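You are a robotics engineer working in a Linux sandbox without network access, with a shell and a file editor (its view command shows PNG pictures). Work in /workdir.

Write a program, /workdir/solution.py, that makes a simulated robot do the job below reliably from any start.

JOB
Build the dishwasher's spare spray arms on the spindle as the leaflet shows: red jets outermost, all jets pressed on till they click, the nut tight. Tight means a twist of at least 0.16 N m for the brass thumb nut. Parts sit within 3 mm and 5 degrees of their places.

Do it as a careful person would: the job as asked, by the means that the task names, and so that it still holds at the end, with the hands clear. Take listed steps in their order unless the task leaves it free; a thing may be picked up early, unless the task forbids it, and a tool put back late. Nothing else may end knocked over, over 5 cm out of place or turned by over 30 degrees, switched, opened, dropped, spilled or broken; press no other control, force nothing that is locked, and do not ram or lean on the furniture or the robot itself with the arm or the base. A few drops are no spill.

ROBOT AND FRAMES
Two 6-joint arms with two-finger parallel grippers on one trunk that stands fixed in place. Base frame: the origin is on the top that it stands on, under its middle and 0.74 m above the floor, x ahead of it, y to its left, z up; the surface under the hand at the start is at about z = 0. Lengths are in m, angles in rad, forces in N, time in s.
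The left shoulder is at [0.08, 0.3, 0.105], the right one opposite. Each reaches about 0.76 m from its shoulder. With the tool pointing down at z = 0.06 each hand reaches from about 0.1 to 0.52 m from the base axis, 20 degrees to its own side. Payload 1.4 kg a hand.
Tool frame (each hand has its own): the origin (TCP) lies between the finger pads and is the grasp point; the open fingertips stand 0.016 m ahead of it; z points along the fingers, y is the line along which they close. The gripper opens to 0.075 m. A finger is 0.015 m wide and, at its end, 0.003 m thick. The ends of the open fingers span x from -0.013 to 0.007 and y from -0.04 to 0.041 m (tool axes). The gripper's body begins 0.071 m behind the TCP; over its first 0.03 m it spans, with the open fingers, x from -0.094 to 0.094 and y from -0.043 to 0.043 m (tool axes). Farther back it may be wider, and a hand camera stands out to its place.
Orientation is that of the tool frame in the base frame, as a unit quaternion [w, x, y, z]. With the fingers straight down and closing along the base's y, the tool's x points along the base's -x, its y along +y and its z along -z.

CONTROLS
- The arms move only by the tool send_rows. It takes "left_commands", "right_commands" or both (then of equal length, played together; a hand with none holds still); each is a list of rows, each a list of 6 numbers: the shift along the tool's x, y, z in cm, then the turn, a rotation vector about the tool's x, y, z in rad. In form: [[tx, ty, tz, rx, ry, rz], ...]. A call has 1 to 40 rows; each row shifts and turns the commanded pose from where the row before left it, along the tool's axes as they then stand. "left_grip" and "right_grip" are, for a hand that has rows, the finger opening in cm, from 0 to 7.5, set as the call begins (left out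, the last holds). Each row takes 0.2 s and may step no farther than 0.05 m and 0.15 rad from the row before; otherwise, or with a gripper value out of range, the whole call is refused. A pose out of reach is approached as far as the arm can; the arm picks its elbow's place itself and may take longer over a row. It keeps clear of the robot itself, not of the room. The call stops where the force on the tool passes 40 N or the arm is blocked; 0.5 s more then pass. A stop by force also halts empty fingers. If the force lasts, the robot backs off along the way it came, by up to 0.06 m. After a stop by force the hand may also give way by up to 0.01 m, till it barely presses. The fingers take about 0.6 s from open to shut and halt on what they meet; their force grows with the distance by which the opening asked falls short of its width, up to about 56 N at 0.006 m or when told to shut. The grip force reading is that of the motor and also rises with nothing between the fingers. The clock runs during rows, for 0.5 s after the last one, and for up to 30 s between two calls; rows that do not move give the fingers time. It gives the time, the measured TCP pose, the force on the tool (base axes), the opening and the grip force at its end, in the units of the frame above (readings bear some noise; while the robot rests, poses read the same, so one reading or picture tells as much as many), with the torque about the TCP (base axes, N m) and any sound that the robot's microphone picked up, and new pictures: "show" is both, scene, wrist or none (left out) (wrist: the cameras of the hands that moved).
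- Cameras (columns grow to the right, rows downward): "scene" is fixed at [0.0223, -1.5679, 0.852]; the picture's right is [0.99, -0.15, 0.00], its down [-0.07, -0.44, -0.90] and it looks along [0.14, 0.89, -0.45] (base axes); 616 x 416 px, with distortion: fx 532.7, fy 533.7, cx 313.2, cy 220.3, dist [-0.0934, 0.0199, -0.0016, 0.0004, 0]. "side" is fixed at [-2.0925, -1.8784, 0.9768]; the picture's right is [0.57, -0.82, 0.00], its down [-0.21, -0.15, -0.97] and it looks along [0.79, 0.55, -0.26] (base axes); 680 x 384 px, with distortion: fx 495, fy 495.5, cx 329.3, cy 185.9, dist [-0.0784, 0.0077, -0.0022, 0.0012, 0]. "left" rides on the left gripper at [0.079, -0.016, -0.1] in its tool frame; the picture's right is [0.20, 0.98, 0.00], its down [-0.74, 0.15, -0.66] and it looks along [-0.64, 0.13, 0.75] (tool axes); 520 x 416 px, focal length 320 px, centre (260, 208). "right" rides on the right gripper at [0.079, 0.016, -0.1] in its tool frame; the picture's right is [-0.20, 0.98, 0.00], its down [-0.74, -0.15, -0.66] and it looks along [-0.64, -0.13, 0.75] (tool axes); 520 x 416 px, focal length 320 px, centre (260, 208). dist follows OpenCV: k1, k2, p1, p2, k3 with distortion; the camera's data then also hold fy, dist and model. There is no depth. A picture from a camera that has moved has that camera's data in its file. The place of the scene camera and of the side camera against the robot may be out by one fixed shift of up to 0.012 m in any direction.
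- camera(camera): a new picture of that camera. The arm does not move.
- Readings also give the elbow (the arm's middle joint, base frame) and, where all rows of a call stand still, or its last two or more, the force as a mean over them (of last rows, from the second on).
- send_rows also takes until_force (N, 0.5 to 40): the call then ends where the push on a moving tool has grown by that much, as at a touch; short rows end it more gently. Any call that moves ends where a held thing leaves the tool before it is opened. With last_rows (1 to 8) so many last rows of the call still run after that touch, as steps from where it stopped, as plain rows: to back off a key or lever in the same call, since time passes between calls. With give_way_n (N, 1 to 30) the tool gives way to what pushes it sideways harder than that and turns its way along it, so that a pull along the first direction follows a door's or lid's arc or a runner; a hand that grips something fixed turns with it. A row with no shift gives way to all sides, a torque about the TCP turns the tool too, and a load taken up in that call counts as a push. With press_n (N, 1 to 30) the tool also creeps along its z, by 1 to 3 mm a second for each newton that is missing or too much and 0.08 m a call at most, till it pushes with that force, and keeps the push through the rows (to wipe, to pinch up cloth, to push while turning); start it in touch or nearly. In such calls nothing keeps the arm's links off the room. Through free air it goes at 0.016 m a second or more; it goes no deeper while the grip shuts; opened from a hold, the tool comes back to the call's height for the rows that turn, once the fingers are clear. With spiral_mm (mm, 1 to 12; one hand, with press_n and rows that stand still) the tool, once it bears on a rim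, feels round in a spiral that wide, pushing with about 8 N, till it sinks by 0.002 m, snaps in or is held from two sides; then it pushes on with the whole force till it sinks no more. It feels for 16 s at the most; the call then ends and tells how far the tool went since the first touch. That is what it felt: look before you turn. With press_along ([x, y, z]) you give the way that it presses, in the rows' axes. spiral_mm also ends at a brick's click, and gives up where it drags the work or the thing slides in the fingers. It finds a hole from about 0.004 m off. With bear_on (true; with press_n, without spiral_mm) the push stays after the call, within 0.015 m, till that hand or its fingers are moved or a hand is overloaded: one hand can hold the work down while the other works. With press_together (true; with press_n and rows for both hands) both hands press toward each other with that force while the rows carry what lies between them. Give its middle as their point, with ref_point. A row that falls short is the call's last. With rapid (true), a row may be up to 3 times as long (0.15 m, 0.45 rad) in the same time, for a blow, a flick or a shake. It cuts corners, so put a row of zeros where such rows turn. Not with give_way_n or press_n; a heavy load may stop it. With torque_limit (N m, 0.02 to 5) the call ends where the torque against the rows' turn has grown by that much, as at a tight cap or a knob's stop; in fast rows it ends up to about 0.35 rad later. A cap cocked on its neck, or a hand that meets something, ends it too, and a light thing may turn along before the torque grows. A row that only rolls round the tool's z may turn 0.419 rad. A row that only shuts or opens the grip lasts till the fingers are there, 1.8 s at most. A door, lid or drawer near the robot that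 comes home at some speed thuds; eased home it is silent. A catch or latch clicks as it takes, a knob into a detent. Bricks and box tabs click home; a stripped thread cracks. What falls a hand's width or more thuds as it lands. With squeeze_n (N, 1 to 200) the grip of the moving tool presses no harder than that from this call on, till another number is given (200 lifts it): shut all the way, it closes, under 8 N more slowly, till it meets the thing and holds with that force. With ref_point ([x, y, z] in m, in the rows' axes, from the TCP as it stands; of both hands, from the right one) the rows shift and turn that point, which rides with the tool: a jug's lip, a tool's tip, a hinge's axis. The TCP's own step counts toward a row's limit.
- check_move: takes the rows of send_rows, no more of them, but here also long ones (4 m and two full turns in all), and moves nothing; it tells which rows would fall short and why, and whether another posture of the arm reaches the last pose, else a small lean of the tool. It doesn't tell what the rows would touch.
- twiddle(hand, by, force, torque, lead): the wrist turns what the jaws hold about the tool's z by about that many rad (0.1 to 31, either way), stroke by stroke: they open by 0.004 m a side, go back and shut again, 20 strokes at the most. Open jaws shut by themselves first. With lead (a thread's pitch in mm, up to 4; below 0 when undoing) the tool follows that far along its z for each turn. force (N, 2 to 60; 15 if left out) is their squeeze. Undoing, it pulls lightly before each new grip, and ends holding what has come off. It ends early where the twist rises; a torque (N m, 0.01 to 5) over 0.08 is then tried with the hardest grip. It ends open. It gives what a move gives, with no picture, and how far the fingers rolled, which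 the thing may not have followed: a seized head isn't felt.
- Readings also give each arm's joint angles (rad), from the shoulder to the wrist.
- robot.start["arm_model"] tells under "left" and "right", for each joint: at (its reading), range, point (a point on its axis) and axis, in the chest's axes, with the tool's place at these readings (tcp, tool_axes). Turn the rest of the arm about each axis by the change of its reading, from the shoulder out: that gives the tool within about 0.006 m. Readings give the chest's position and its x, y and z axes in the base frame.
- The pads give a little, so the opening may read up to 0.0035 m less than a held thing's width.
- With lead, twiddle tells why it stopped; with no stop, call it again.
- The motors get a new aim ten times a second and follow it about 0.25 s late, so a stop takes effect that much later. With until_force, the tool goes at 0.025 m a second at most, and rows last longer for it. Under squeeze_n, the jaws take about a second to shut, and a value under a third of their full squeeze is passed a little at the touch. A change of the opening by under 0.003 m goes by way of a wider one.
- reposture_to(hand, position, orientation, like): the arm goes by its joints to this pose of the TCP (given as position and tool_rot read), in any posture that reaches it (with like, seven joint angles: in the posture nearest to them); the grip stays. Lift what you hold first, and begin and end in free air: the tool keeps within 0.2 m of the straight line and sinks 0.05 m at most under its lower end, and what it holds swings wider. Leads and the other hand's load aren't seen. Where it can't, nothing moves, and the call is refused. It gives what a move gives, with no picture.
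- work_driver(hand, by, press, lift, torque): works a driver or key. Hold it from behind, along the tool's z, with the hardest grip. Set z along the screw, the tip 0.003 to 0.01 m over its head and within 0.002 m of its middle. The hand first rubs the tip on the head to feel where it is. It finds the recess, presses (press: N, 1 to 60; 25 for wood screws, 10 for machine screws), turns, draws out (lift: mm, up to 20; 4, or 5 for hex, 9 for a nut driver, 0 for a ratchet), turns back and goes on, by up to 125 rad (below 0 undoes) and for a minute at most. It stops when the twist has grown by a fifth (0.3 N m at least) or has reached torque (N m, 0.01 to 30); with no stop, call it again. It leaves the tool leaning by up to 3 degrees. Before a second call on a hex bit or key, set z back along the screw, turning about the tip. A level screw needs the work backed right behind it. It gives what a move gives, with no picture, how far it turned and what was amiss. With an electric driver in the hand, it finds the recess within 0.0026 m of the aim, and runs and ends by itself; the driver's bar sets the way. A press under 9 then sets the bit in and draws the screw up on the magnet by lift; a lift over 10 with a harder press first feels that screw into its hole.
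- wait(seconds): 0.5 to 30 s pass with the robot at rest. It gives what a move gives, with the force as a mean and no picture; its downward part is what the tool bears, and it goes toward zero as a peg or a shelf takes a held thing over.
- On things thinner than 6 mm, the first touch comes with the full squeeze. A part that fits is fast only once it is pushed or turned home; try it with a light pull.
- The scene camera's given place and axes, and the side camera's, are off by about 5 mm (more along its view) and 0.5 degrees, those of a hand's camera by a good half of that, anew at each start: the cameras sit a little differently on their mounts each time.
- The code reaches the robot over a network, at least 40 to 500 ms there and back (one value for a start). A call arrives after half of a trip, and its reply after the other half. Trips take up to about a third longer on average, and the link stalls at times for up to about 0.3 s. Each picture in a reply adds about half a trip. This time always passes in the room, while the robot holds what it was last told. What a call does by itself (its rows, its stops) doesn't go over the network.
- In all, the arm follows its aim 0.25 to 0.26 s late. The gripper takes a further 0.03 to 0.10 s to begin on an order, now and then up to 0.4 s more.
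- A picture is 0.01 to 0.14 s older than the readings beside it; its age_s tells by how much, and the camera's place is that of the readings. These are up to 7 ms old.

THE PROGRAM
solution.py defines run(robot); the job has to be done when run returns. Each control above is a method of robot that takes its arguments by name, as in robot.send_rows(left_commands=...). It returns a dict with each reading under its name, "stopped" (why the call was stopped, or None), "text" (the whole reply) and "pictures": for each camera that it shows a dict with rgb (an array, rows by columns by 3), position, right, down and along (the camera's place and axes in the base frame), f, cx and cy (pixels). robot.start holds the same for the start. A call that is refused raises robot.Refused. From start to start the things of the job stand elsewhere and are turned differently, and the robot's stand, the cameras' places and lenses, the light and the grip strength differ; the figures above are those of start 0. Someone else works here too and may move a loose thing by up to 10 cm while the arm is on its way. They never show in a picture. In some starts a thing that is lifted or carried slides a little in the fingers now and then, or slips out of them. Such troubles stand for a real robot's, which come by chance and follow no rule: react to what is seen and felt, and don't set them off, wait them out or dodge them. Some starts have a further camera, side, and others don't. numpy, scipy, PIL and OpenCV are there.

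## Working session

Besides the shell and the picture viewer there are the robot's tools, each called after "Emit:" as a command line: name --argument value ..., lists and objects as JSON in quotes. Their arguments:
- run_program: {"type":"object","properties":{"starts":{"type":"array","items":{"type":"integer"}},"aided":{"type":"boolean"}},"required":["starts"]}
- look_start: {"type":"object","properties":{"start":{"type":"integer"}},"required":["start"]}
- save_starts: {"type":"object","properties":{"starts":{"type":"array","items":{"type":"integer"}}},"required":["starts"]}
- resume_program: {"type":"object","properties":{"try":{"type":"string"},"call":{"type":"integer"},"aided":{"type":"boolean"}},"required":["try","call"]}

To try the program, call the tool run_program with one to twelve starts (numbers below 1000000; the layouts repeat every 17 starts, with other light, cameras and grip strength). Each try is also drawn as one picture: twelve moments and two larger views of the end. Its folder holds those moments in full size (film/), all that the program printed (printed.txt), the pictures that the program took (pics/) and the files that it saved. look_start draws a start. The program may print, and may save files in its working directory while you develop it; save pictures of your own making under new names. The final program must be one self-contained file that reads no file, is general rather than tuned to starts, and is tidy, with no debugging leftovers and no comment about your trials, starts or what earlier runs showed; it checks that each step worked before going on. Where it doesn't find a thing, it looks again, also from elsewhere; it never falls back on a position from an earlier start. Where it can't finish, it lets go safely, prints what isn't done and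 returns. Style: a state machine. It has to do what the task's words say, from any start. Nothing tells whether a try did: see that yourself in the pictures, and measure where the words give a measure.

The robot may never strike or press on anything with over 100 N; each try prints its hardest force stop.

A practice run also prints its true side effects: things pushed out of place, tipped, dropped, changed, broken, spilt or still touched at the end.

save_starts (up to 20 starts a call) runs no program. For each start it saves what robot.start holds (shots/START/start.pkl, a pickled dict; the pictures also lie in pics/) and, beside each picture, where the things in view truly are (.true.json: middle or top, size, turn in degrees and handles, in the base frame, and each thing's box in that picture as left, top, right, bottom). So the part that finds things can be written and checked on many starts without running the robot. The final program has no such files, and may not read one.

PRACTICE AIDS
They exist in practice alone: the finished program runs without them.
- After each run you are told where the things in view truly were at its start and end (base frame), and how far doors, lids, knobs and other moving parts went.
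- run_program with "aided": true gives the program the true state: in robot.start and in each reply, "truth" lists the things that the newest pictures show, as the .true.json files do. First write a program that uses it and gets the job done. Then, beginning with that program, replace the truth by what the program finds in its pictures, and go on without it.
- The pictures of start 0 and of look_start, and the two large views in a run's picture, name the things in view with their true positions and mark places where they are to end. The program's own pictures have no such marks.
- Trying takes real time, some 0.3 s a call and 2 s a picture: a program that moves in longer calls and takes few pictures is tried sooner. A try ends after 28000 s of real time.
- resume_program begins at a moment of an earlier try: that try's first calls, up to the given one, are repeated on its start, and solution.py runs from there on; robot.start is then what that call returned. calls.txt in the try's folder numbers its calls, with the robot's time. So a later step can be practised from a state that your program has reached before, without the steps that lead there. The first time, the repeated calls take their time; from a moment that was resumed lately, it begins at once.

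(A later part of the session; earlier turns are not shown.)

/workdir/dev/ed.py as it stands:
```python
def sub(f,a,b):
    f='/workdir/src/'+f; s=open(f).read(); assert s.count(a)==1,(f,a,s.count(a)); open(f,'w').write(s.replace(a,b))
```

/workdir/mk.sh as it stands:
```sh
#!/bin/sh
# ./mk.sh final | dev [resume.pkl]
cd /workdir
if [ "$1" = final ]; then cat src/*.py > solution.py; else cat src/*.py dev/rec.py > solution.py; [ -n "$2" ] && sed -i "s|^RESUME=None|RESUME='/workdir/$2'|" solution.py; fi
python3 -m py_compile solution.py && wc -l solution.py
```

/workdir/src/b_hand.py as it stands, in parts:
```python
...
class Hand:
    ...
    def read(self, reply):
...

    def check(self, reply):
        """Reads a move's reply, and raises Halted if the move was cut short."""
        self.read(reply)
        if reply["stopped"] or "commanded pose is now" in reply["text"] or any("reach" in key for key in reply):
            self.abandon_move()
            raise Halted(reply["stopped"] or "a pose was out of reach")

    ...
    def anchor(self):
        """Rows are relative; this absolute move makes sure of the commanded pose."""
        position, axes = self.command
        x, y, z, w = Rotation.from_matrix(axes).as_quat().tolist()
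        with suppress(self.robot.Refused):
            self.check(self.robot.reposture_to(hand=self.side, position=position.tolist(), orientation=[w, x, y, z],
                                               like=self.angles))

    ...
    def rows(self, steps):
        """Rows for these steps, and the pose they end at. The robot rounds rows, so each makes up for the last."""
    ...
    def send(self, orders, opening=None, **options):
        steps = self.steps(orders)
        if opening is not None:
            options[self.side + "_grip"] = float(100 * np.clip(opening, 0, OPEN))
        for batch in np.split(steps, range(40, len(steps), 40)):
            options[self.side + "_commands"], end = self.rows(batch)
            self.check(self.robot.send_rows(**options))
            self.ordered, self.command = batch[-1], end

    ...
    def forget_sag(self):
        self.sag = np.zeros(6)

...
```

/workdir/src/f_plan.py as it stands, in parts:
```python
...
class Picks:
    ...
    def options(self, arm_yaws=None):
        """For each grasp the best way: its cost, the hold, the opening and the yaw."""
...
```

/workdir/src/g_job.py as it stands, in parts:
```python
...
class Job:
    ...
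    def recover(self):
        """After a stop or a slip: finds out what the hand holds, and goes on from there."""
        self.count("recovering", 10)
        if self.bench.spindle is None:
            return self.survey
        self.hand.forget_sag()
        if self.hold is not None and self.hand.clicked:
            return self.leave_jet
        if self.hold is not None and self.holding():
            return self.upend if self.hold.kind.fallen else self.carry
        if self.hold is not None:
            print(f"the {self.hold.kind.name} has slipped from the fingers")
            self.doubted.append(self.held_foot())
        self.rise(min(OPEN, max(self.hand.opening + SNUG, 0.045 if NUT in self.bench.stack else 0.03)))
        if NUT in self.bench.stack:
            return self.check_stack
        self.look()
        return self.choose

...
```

```bash
cd /workdir; cat src/f_plan.py
```

```text
# ---------------------------------------------------------------------------- keeping clear

class Body:
    """A hand, and the part in it, as balls."""
    WRIST = np.array([(-0.105, 0, -0.165), (-0.044, 0, -0.19), (-0.044, 0, -0.24)])   # tool frame, at no roll

    def __init__(self, hand, opening, hold=None):
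        x, z, thickness = polyline(FINGER, np.array([0.007, 0.007, 1])).T
        balls = [np.c_[x, side * (opening / 2 + share * thickness), z, 0 * x] for side in (-1, 1) for share in (0, 1)]
        balls.append(list(product(np.linspace(-0.082, -0.006, 6), np.linspace(-0.03, 0.03, 4), [-0.084], [0.014])))
        camera = hand.mount[0] - 0.015 * hand.mount[1][:, 2]
        balls.append(np.insert(np.linspace([-0.01, 0, -0.12], camera, 9), 3, 0.009, axis=1))
        balls.append([(*camera, 0.021), (-0.044, 0, -0.11, 0.036), (-0.044, 0, -0.15, 0.036)])
        if hold is not None:
            balls.append(np.insert(hold.corners(), 3, 0.003, axis=1))
        balls = np.concatenate(balls)
        self.hand, self.centres, self.sizes = hand, balls[:, :3], np.r_[balls[:, 3], [0.043] * len(self.WRIST)]

    def at(self, joints):
        pieces = []
        for centres, angles in ((self.centres, joints), (self.WRIST, joints * [1, 1, 1, 1, 1, 0])):
            position, axes = self.hand.planned(angles)
            pieces.append(position[..., None, :] + centres @ axes.swapaxes(-1, -2))
        return np.concatenate(pieces, -2), self.sizes


class Obstacles:
    """All that a hand may hit, taken as solid down to the bench; so the way straight up is always free."""

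    def __init__(self, bench, hand, without=None, yaws=None):
        self.prisms = []
        for thing in bench.loose():
            if thing is not without:
                self.add_part(thing.kind, thing.top, thing.yaw)
        self.add(bench.axis(0.009), 0.045)
        self.add(bench.axis(0.029), 0.021)
        self.add(bench.axis(SPINDLE_TIP), 0.0067)
        for kind, (_, _, top) in zip(bench.stack, bench.stack_sections()):
            if kind is without:
                continue
            yaw = (yaws or bench.yaws).get(kind, 0.0)
            self.add_part(kind, bench.axis(top), yaw)
            for (arm, distance), jet in bench.jets.items():
                if arm is kind:
                    self.add(bench.nipple(arm, distance, yaw) + (jet.height - NIPPLE) * UP, jet.radius)
        self.of_the_job = len(self.prisms)
        self.add((0, 0, 0.08), 0.05)
        self.add((-0.01, 0, 0.8), 0.03)
        for other in bench.hands:
            self.add((*other.chain.shoulder[:2], 0.145 if other is hand else 0.5), 0.067 if other is hand else 0.08)
        self.prisms = np.array(self.prisms, np.float32)
        self.origin = bench.axis(0)
        self.blocks = [(LEAFLET_FOOT, -LEAFLET_HALF_WIDTH, LEAFLET_HALF_WIDTH, LEAFLET_HEIGHT, LEAFLET_LEAN),
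                       (WALL, -9, 9, 9, 0), *NEIGHBOURS]

    def add(self, top, radius, half=(0, 0)):
        """An upright prism: all within `radius` of the line from top - half to top + half."""
        self.prisms.append((*top, radius, *half[:2]))

    def add_part(self, kind, top, yaw):
        self.add(top, kind.radius)
        if kind.is_arm:
            self.add(top - NIPPLE * UP, kind.half_width, (kind.half_length - kind.half_width / 2) * level(yaw))
            self.add(top, 0.004, kind.nipples[-1] * level(yaw))

    @staticmethod
    def outside(*gaps):
        """The distance to a corner, from the distances beyond its faces."""
        return np.sqrt(sum(np.maximum(gap, 0) ** 2 for gap in gaps)) + np.minimum(np.maximum.reduce(gaps), 0)

    def covers(self, thing):
        """Whether something taller than the loose parts stands over a thing, so that it can't be lifted."""
        nearby = copy(self)
        nearby.prisms, nearby.blocks = self.prisms[:self.of_the_job], []
        return nearby.clearance(thing.corners(), 0.006, lift=0.036) < 0

    def clearance(self, centres, sizes, floor=False, lift=0.0):
        """For each set of balls, how near they come to anything, up to 0.05 m."""
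        x, y, z = np.ascontiguousarray(np.moveaxis(centres + lift * UP, -1, 0), np.float32)
        sizes = np.float32(sizes)
        low, high = ([extreme(a + sign * (sizes + 0.05), initial=-sign * 9) for a in (x, y, z)]
                     for extreme, sign in ((np.min, -1), (np.max, 1)))
        nearest = z - MAT if floor else np.full_like(z, 9)
        for px, py, top, radius, hx, hy in self.prisms:
            if top > low[2] and low[0] < px + abs(hx) + radius and px - abs(hx) - radius < high[0] \
                    and low[1] < py + abs(hy) + radius and py - abs(hy) - radius < high[1]:
                dx, dy = x - px, y - py
                share = np.clip((dx * hx + dy * hy) / (hx * hx + hy * hy + np.float32(1e-12)), -1, 1)
                dx, dy = dx - share * hx, dy - share * hy
                nearest = np.minimum(nearest, self.outside(np.sqrt(dx * dx + dy * dy) - radius, z - top))
        x, y = x - np.float32(self.origin[0]), y - np.float32(self.origin[1])
        for front, right, left, height, lean in self.blocks:
            before = (front - x) * float(np.cos(lean)) + z * float(np.sin(lean))
            nearest = np.minimum(nearest, self.outside(before, np.maximum(right - y, y - left), z - height))
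        return np.minimum((nearest - sizes).min(-1), 0.05)


def column(body, obstacles, position, axes, seed=None):
    """Postures from a pose straight up, till the hand is well clear or can go no higher."""
    joints, room = body.hand.solve(position + np.arange(13)[:, None] * 0.01 * UP, np.broadcast_to(axes, (13, 3, 3)), seed)
    enough = (obstacles.clearance(*body.at(joints), floor=True) > 0.03)[:-1] | (room[1:] < 0.03)
    return joints[:np.append(enough, True).argmax() + 1]


def route(body, obstacles, start, end, rolls=(0.0,)):
    """Corners of a clear way between two postures, by way of raised and rolled ones. None if there is none."""
    chain = body.hand.chain

    def raised(joints):
        steps = [[0, *(amount * np.array(way)), 0, roll] for amount in (0.12, 0.25, 0.4, 0.6)
                 for way in ((-1, 0, 0), (-1, 0, 1), (-1, 0.7, 0), (0, -1, 1)) for roll in rolls]
        return [joints] + [np.clip(joints + step, chain.low + 0.05, chain.high - 0.05) for step in steps]

    def gaps(path):
        return obstacles.clearance(*body.at(path), floor=True)

    def cost(a, b, least):
        clear = gaps(polyline([a, b], 0.035))
        crowding = np.sum(np.maximum(0.03 - clear, 0) ** 2) / 0.02 ** 2
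        return np.linalg.norm(b - a) + crowding if clear.min() > least else np.inf

    lows = [min(0.006, gaps(joints) - 0.002) for joints in (start, end)]
    outs, ins = ([(cost(joints, via, least), via) for via in raised(joints)] for joints, least in zip((start, end), lows))
    best, way = np.inf, None
    pairs = [(first + second, np.linalg.norm(a - b), a, b) for first, a in outs for second, b in ins]
    for ends, length, a, b in sorted(pairs, key=lambda pair: pair[0] + pair[1]):
        if ends + length > best - 0.05 or ends == np.inf:
            break
        total = ends + cost(a, b, min(lows))
        if total < best:
            best, way = total, [start, a, b, end]
    return way


# ---------------------------------------------------------------------------- choosing grasps

GRASP_POINT = np.array([0.0, 0.0, 0.014])     # near the fingers' ends; it goes on the part's axis
TILTS = (0.0, 0.15, 0.3, 0.45, 0.6, 0.72, 0.8)
YAWS = np.radians(np.arange(0, 360, 15))
STROKE = 6                                    # of the nut, in steps of YAWS
HOVER = 0.04
MOVE_ONLY = 8                                 # the cost of a carry that leaves a fallen part lying
ROOMY, SNUG = 0.014, 0.008                    # how much wider than a part the fingers open


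@dataclass(eq=False)
class Hold:
    """How a part sits in a hand: its foot and its axes in the tool frame."""
    kind: Kind
    foot: np.ndarray
    axes: np.ndarray
    tilt: float
    by_bar: bool
    lean: float = 0.0        # of the hand to one side while it picks; the pads then tip the part likewise

    @classmethod
    def planned(cls, kind, tilt, skew=0.0, higher=0.0, outward=0.0):
        tool = tool_axes(skew, tilt)
        height = kind.grip + higher + 0.006 * abs(np.sin(tilt)) + 0.002 * np.cos(tilt)
        beyond = 0.003 * tilt * level(skew)      # slanted fingers reach past the axis, or they squeeze the part out
        return cls(kind, GRASP_POINT - (beyond + [outward, 0, height]) @ tool, tool.T, tilt, outward != 0)

    @property
    def tilt_cost(self):
        return 0.8 * self.tilt ** 2 + 4 * max(self.tilt - 0.55, 0)

    @property
    def width(self):
        return 2 * (self.kind.half_width if self.by_bar else self.kind.radius)

    @property
    def fingertips(self):
        """How far above the part's foot the fingers end."""
        return np.min((np.insert(FINGER[:, :2], 1, 0, axis=1) - self.foot) @ self.axes[:, 2])

    def tool_pose(self, foot, yaw):
        """Where the tool has to be for the part to stand upright there."""
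        axes = rotation(np.multiply.outer(yaw, UP)) @ rotation([self.lean, 0, 0]) @ self.axes.T
        return foot - axes @ self.foot, axes

    def yaw(self, axes):
        """How the part is turned while the tool has these axes."""
        bar = axes @ self.axes[:, 0]
        return np.arctan2(bar[1], bar[0])

    def corners(self):
        return part_corners(self.kind, self.foot, self.axes)


@dataclass(eq=False)
class Goal:
    """Where a part's foot is to go, and from how far above it is lowered."""
    foot: np.ndarray
    hover: float
    yaw: float = None        # wanted of an arm
    nipple: tuple = None     # (arm, distance) for a jet
    aside: bool = False      # only put down on the mat


@dataclass(eq=False)
class Plan:
    cost: float
    hand: Hand
    thing: Thing
    goal: Goal
    hold: Hold
    opening: float
    pick_yaw: float
    place_yaw: float
    release: Hold = None     # of a fallen part: how the hand stands to let go


def goals_for(bench, kind):
    if kind.is_jet:
        return [Goal(bench.nipple(*place) - NIPPLE * UP, NIPPLE + 0.016, nipple=place)
                for place in JET_PLACES[kind] if place not in bench.jets]
    return [Goal(bench.axis(kind.seat), SPINDLE_TIP + 0.013 - kind.seat, WANTED_YAW.get(kind))]


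def postures(hand, holds, foot, yaws, hover):
    """For each hold at each yaw: the joints, and a cost that is infinite where the hand can't be there and above."""
    position, axes = (np.array(part) for part in zip(*(hold.tool_pose(foot, yaws) for hold in holds)))
    joints, costs = np.zeros(position.shape[:2] + (6,)), np.full(position.shape[:2], np.inf)
    away = position - hand.chain.shoulder
    distance = np.linalg.norm(away[..., :2], axis=-1)
    near = (distance < 0.68) & (np.abs(wrap(heading_of(axes) - np.arctan2(away[..., 1], away[..., 0]))) < 2.3)
    if near.any():
        both, room = hand.solve(np.stack([position[near], position[near] + hover * UP]), np.stack([axes[near]] * 2))
        joints[near], room = both[0], room.min(0)
        room[(both[0, :, 0] > 1.5) & (distance[near] > 0.2)] = 0     # the robot's mast is in the forearm's way
        elbow, roll = both[0, :, 2], both[0, :, 5]
        strain = 0.04 * roll ** 2 + 3 * np.maximum(1.3 - elbow, 0) ** 2 + 20 * np.maximum(0.17 - distance[near], 0)
        strain += sum(3 * np.exp(-((both[..., 1:] - bad[1:]) ** 2).sum(-1) / 0.3 ** 2).max(0) for bad in hand.troublesome)
        costs[near] = np.where(room > 0.035, 0.02 / np.maximum(room, 0.035) + strain, np.inf)
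    return joints, costs


def with_crowding(joints, costs, body, obstacles, lift=0.0):
    """These costs, raised where the hand comes near something and infinite where it would touch."""
    costs, reached = costs.copy(), costs < np.inf
    clear = obstacles.clearance(*body.at(joints[reached]), lift=lift)
    costs[reached] += np.where(clear > 0.0025, (0.008 / np.maximum(clear, 0.0025)) ** 2, np.inf)
    return costs


def grasps(kind, higher=0.0):
    """The holds to choose from. An arm may also be taken askew or by its bar, a small part with the hand tilted back."""
    if not kind.is_arm:
        return [Hold.planned(kind, tilt, 0.0, higher) for tilt in TILTS + (-0.3, -0.5)]
    ways = [(skew, 0.0) for skew in (0.0, -0.4, -0.2, 0.2, 0.4)] + [(0.0, outward) for outward in (-0.06, 0.06)]
    return [Hold.planned(kind, tilt, skew, higher * (not outward), outward) for tilt in TILTS for skew, outward in ways]


class Picks:
    """The ways in which one hand could pick one thing up."""

    def __init__(self, bench, hand, thing):
        self.bench, self.hand, self.thing = bench, hand, thing
        kind, self.yaws = thing.kind, np.r_[YAWS, YAWS + YAWS[1] / 2]
        inside, across_edge = bench.inside_mat(thing.top)
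        if kind.is_arm:
            self.yaws = thing.yaw + np.array([0, np.pi])
        elif bench.leans(thing):     # closing across the edge, the pads set it nearly upright
            self.yaws = across_edge + np.pi / 2 + np.add.outer([0, np.pi], [-0.25, 0, 0.25]).ravel()
        higher = max(0.0, MAT - thing.foot[2]) if inside > -kind.radius - 0.015 else 0.0
        self.styles = [(0.0, higher, 0.0, ROOMY), (1.0, higher, 0.0, SNUG)]     # cost, height, lean, opening
        if not kind.is_jet and kind is not RING:
            self.styles.append((1.0, 0.011 - kind.grip, 0.0, ROOMY))
        if not kind.is_arm and kind is not RING:
            self.styles += [(3.0, higher + 0.001, lean, ROOMY) for lean in (-0.17, 0.17)]
        self.known = {}

    def postures(self, higher, lean):
        if (higher, lean) not in self.known:
            holds = [replace(hold, lean=lean) for hold in grasps(self.thing.kind, higher)]
            self.known[higher, lean] = holds, *postures(self.hand, holds, self.thing.foot, self.yaws, HOVER)
        return self.known[higher, lean]

    def hidden(self, joints, obstacles):
        """Whether something stands between the thing and the camera, while the hand is above it."""
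        camera = self.hand.camera(joints)[0] + HOVER * UP
        line = self.thing.top + np.linspace(0.1, 0.9, 17)[:, None] * (camera - self.thing.top)[..., None, :]
        return obstacles.clearance(line, 0.008) < 0

    def options(self, arm_yaws=None):
        """For each grasp the best way: its cost, the hold, the opening and the yaw."""
        thing, obstacles = self.thing, Obstacles(self.bench, self.hand, self.thing, arm_yaws)
        covered = obstacles.covers(thing)
        options = []
        for extra, higher, lean, gap in self.styles:
            if lean and min(option[0] for row in options for option in row) < extra:
                break
            opening, (holds, joints, costs) = 2 * thing.kind.radius + gap, self.postures(higher, lean)
            costs = with_crowding(joints, costs, Body(self.hand, opening), obstacles) + (np.inf if covered else extra)
            costs = costs + 2 * self.hidden(joints, obstacles)
            options.append([(row.min() + hold.tilt_cost, hold, opening, self.yaws[row.argmin()])
                            for row, hold in zip(costs, holds)])
        return [min(styles, key=lambda option: option[0]) for styles in zip(*options)]


def place_options(bench, hand, holds, goal, without=None):
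    """For each hold: the cost of bringing the part to a goal so, and the best yaw."""
    kind = holds[0].kind
    yaws = YAWS + (goal.yaw or 0.0)
    costs = with_crowding(*postures(hand, holds, goal.foot, yaws, goal.hover), Body(hand, 2 * kind.radius + ROOMY),
                          Obstacles(bench, hand, without), 0.0 if goal.aside else 0.008)
    if goal.yaw is not None:
        astray = np.abs(wrap(YAWS, np.pi if kind.is_arm else 2 * np.pi))
        costs = costs + np.where(astray < 0.01, 0, np.inf if goal.aside else 3 + 2 * astray)
    costs = costs + [[(2 if goal.aside else np.inf) if hold.by_bar or hold.tilt < 0 else 0] for hold in holds]
    if kind is NUT and not goal.aside:
        costs = np.max([np.roll(costs, step, axis=1) for step in range(STROKE + 1)], axis=0)
    return [(row.min(), yaws[row.argmin()]) for row in costs]


def carries(bench, things, goals):
    """The best plan for each thing to each goal, by one hand; its cost is infinite if there is none."""
    holds = grasps(things[0].kind)
    plans = {}
    for hand in bench.hands:
        picks = {thing: Picks(bench, hand, thing).options() for thing in things}
        for goal in goals:
            places = place_options(bench, hand, holds, goal, things[0] if len(things) == 1 else None)
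            for thing in things:
                options = [Plan(first + second, hand, thing, goal, *pick, place_yaw)
                           for (first, *pick), (second, place_yaw) in zip(picks[thing], places)]
                plans[thing, goal] = min(options + [plans.get((thing, goal), options[0])], key=lambda plan: plan.cost)
    return plans


def plan_fitting(bench, things, goals):
    """The first carry of the best pairing of things with goals."""
    plans = carries(bench, things, goals)
    count = min(len(things), len(goals))
    pairings = [[plans[pair] for pair in zip(chosen, order)]
                for chosen in combinations(things, count) for order in permutations(goals, count)]
    return min(min(pairings, key=lambda pairing: sum(min(plan.cost, 30) for plan in pairing)), key=lambda plan: plan.cost)


def free_spots(bench, kind, without=None):
    """Goals on the mat with room around them, now and when the kind's turn comes; the handiest first."""
    xs, ys = (np.arange(low + 0.025, high - 0.025, 0.025) for low, high in bench.mat.T)
    spots = np.array(list(product(xs, ys, [MAT])))
    yaw = np.pi / 2 if kind.is_arm else 0.0
    corners = part_corners(kind, spots[:, None], rotation(yaw * UP))
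    room = np.min([Obstacles(state, bench.hands[0], without).clearance(corners, 0.0)
                   for state in (bench, bench.foreseen(kind))], axis=0)
    reach = np.array([np.linalg.norm((spots - hand.chain.shoulder)[:, :2], axis=1) for hand in bench.hands])
    crowded = np.maximum(0.13 - np.linalg.norm(spots - bench.axis(MAT), axis=1), 0)
    goals = []
    for i in np.argsort(np.maximum(reach.max(0), 0.45) + np.maximum(reach.min(0), 0.36) + 2 * crowded - 5 * room):
        if room[i] > 0.015 and all(np.linalg.norm(spots[i] - goal.foot) > 0.04 for goal in goals):
            goals.append(Goal(spots[i], HOVER, yaw if kind.is_arm else None, aside=True))
    return goals


def plan_relay(bench, thing, nipple=None):
    """A carry to a spot from which a hand can take the thing on to its place, when its turn comes."""
    later = bench.foreseen(thing.kind)
    later.things = [other for other in later.things if other is not thing]
    goals = [goal for goal in goals_for(later, thing.kind) if nipple in (None, goal.nipple)]
    best = None
    for spot in free_spots(bench, thing.kind, thing)[:8]:
        first = carries(bench, [thing], [spot])[thing, spot]
        if first.cost < np.inf:
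            there = Thing(thing.kind, spot.foot + thing.kind.height * UP, spot.yaw or 0.0)
            second = min(plan.cost for plan in carries(later, [there], goals).values())
            first.cost += second
            if best is None or first.cost < best.cost:
                best = first
            if second < 1.3:
                break
    return best if best is not None and best.cost < np.inf else None


def upendings(kind):
    """Ways to handle a fallen part: their cost, and the holds for picking and for letting go. Tilting the hand
    from one side to the other gives it nearly a quarter turn; the dear ways only move it to where that can be done."""
    tumbling = np.hypot(kind.radius, kind.fallen.height / 2) - 0.0045 - kind.grip
    ways = [(cost, Hold.planned(kind, first, skew), Hold.planned(kind, second, skew, tumbling))
            for cost, first, second, skew in ((0, 0.8, -0.62, np.pi), (0.5, -0.55, 0.85, 0),
                                              (2, 0.6, -0.62, np.pi), (2, -0.4, 0.85, 0))]
    for tilt, quarters in product(TILTS, range(4)):
        hold = replace(Hold.planned(kind, tilt, quarters * np.pi / 2), by_bar=quarters % 2 * kind.half_width > 0)
        ways.append((MOVE_ONLY + hold.tilt_cost, hold, hold))
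    return ways


def plan_upending(bench, thing):
    """The best next step to stand a fallen part up, or None."""
    kind, part = thing.kind, thing.kind.fallen
    (extras, picks, releases), opening = zip(*upendings(kind)), 2 * kind.radius + ROOMY
    yaws = YAWS if kind is not ON_SIDE[part] else thing.yaw + np.array([0.0] if part in UPTURNED else [0.0, np.pi])
    tumbles = [hold for cost, hold, _ in upendings(ON_SIDE[part]) if cost < 1]
    plans = []
    for hand in bench.hands:
        obstacles = Obstacles(bench, hand, thing)

        def costs(holds, foot, angles):
            return with_crowding(*postures(hand, holds, foot, angles, HOVER), Body(hand, opening), obstacles)

        firsts = costs(picks, thing.foot, yaws) + np.array(extras)[:, None]
        if firsts.min() == np.inf or obstacles.covers(thing):
            continue
        for spot, way in product(free_spots(bench, part, thing)[:6], np.argsort(firsts.min(1))[:4]):
            seconds = costs([releases[way]], spot.foot, YAWS)[0]
            if kind is not ON_SIDE[part] or extras[way] >= MOVE_ONLY:
                seconds = seconds + np.minimum(costs(tumbles, spot.foot, YAWS).min(0), MOVE_ONLY)
            yaw = YAWS[seconds.argmin()]
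            plans.append(Plan(firsts[way].min() + seconds.min(), hand, thing, replace(spot, yaw=yaw), picks[way], opening,
                              yaws[firsts[way].argmin()], yaw, releases[way]))
    return min((plan for plan in plans if plan.cost < np.inf), key=lambda plan: plan.cost, default=None)


def plan_turn(bench, arm, angle):
    """A hand and a hold for turning an arm on the spindle between loosely closed fingers."""
    places = (np.array(arm.nipples[1:]) + arm.nipples[:-1]) / 2
    holds = [Hold.planned(arm, tilt, skew, outward=outward)
             for tilt in TILTS for skew in (0.0, np.pi) for outward in places if outward]
    yaws = bench.yaws[arm] + np.linspace(0, angle, 5)
    options = []
    for hand in bench.hands:
        costs = with_crowding(*postures(hand, holds, bench.axis(arm.seat), yaws, 0.03),
                              Body(hand, 2 * arm.half_width + ROOMY), Obstacles(bench, hand, arm))
        options += [(row.max() + hold.tilt_cost, hand, hold) for row, hold in zip(costs, holds)]
    cost, hand, hold = min(options, key=lambda option: option[0])
    return (hand, hold) if cost < np.inf else None


def plan_unblocking(bench, thing):
    """Turns of the arms on the spindle that let a hand get at a thing, or None."""
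    angles = np.radians([0, 20, -20, 40, -40, 65, -65, 90])
    picks = [Picks(bench, hand, thing) for hand in bench.hands]
    best, least = None, np.inf
    for turns in sorted(product(angles, repeat=len(bench.yaws)), key=lambda t: np.abs(t).sum() + np.count_nonzero(t))[1:]:
        effort = 2 * (np.abs(turns).sum() + np.count_nonzero(turns))
        if effort > least:
            break
        yaws = {arm: yaw + turn for (arm, yaw), turn in zip(bench.yaws.items(), turns)}
        cost = effort + min(option[0] for ways in picks for option in ways.options(yaws))
        if cost < least:
            best, least = yaws, cost
    return best


def plan_view(bench, window, points, weights, seed):
    """Of many random postures, the clear one whose picture should show the most of these points."""
    low, high = [-1.6, -0.6, 0.65, 0.6, 1.1, -1.9], [1.6, 1.2, 2.2, 1.45, 2.0, 1.9]
    joints = np.random.default_rng(seed).uniform(low, high, (1500, 6))
    options = []
    for hand in bench.hands:
        place, axes = hand.camera(joints)
        handy = np.flatnonzero((axes[:, 2, 2] < -0.55) & (place[:, 2] > 0.17) & (place[:, 2] < 0.36))
        gains = [weights @ replace(window[hand], place=place[i], axes=axes[i]).shows(points) for i in handy]
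        best = handy[np.argsort(gains)[::-1][:60]]
        obstacles = Obstacles(bench, hand)
        for i in best[obstacles.clearance(*Body(hand, OPEN).at(joints[best]), floor=True) > 0.035][:10]:
            shown = np.flatnonzero(replace(window[hand], place=place[i], axes=axes[i]).shows(points))
            lines = points[shown, None] + np.linspace(0.12, 0.8, 12)[:, None] * (place[i] - points[shown, None])
            options.append((weights[shown] @ (obstacles.clearance(lines, 0.0) > 0), hand, joints[i]))
    return max(options, key=lambda option: option[0])[1:] if options else None
```

```bash
cd /workdir; python3 - <<'E'
import sys; sys.path.insert(0,'dev')
from ed import sub
sub('b_hand.py','''    def check(self, reply):
        """Reads a move's reply, and raises Halted if the move was cut short."""
        self.read(reply)
        if reply["stopped"] or "commanded pose is now" in reply["text"] or any("reach" in key for key in reply):
''','''    def check(self, reply, moving=True):
        """Reads a move's reply, and raises Halted if the move was cut short."""
        self.read(reply)
        fell_short = moving and any("reach" in key for key in reply)
        if reply["stopped"] or fell_short or "commanded pose is now" in reply["text"]:
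''')
sub('b_hand.py','''            options[self.side + "_commands"], end = self.rows(batch)
            self.check(self.robot.send_rows(**options))
''','''            rows, end = self.rows(batch)
            self.check(self.robot.send_rows(**{self.side + "_commands": rows}, **options), moving=np.any(rows))
''')
sub('g_job.py','''        self.hand.forget_sag()
        if self.hold is not None and self.hand.clicked:
''','''        self.hand.forget_sag()
        self.hand.anchor()
        if self.hold is not None and self.hand.clicked:
''')
E
./mk.sh dev; cp -r src bak/src_038
```

```text
2405 solution.py
```

```bash
cd /workdir; python3 - <<'E'
import sys; sys.path.insert(0,'dev')
from ed import sub
sub('g_job.py','''        self.hand.forget_sag()
        self.hand.anchor()
        if self.hold is not None and self.hand.clicked:
''','''        self.hand.forget_sag()
        if self.hold is not None and self.hand.clicked:
''')
E
./mk.sh dev; rm -r bak/src_038; cp -r src bak/src_038; df -h /workdir | tail -1; du -sh runs
```

```text
2404 solution.py
/dev/vda        252G  6.3G   75G   8% /
4.4G	runs
```

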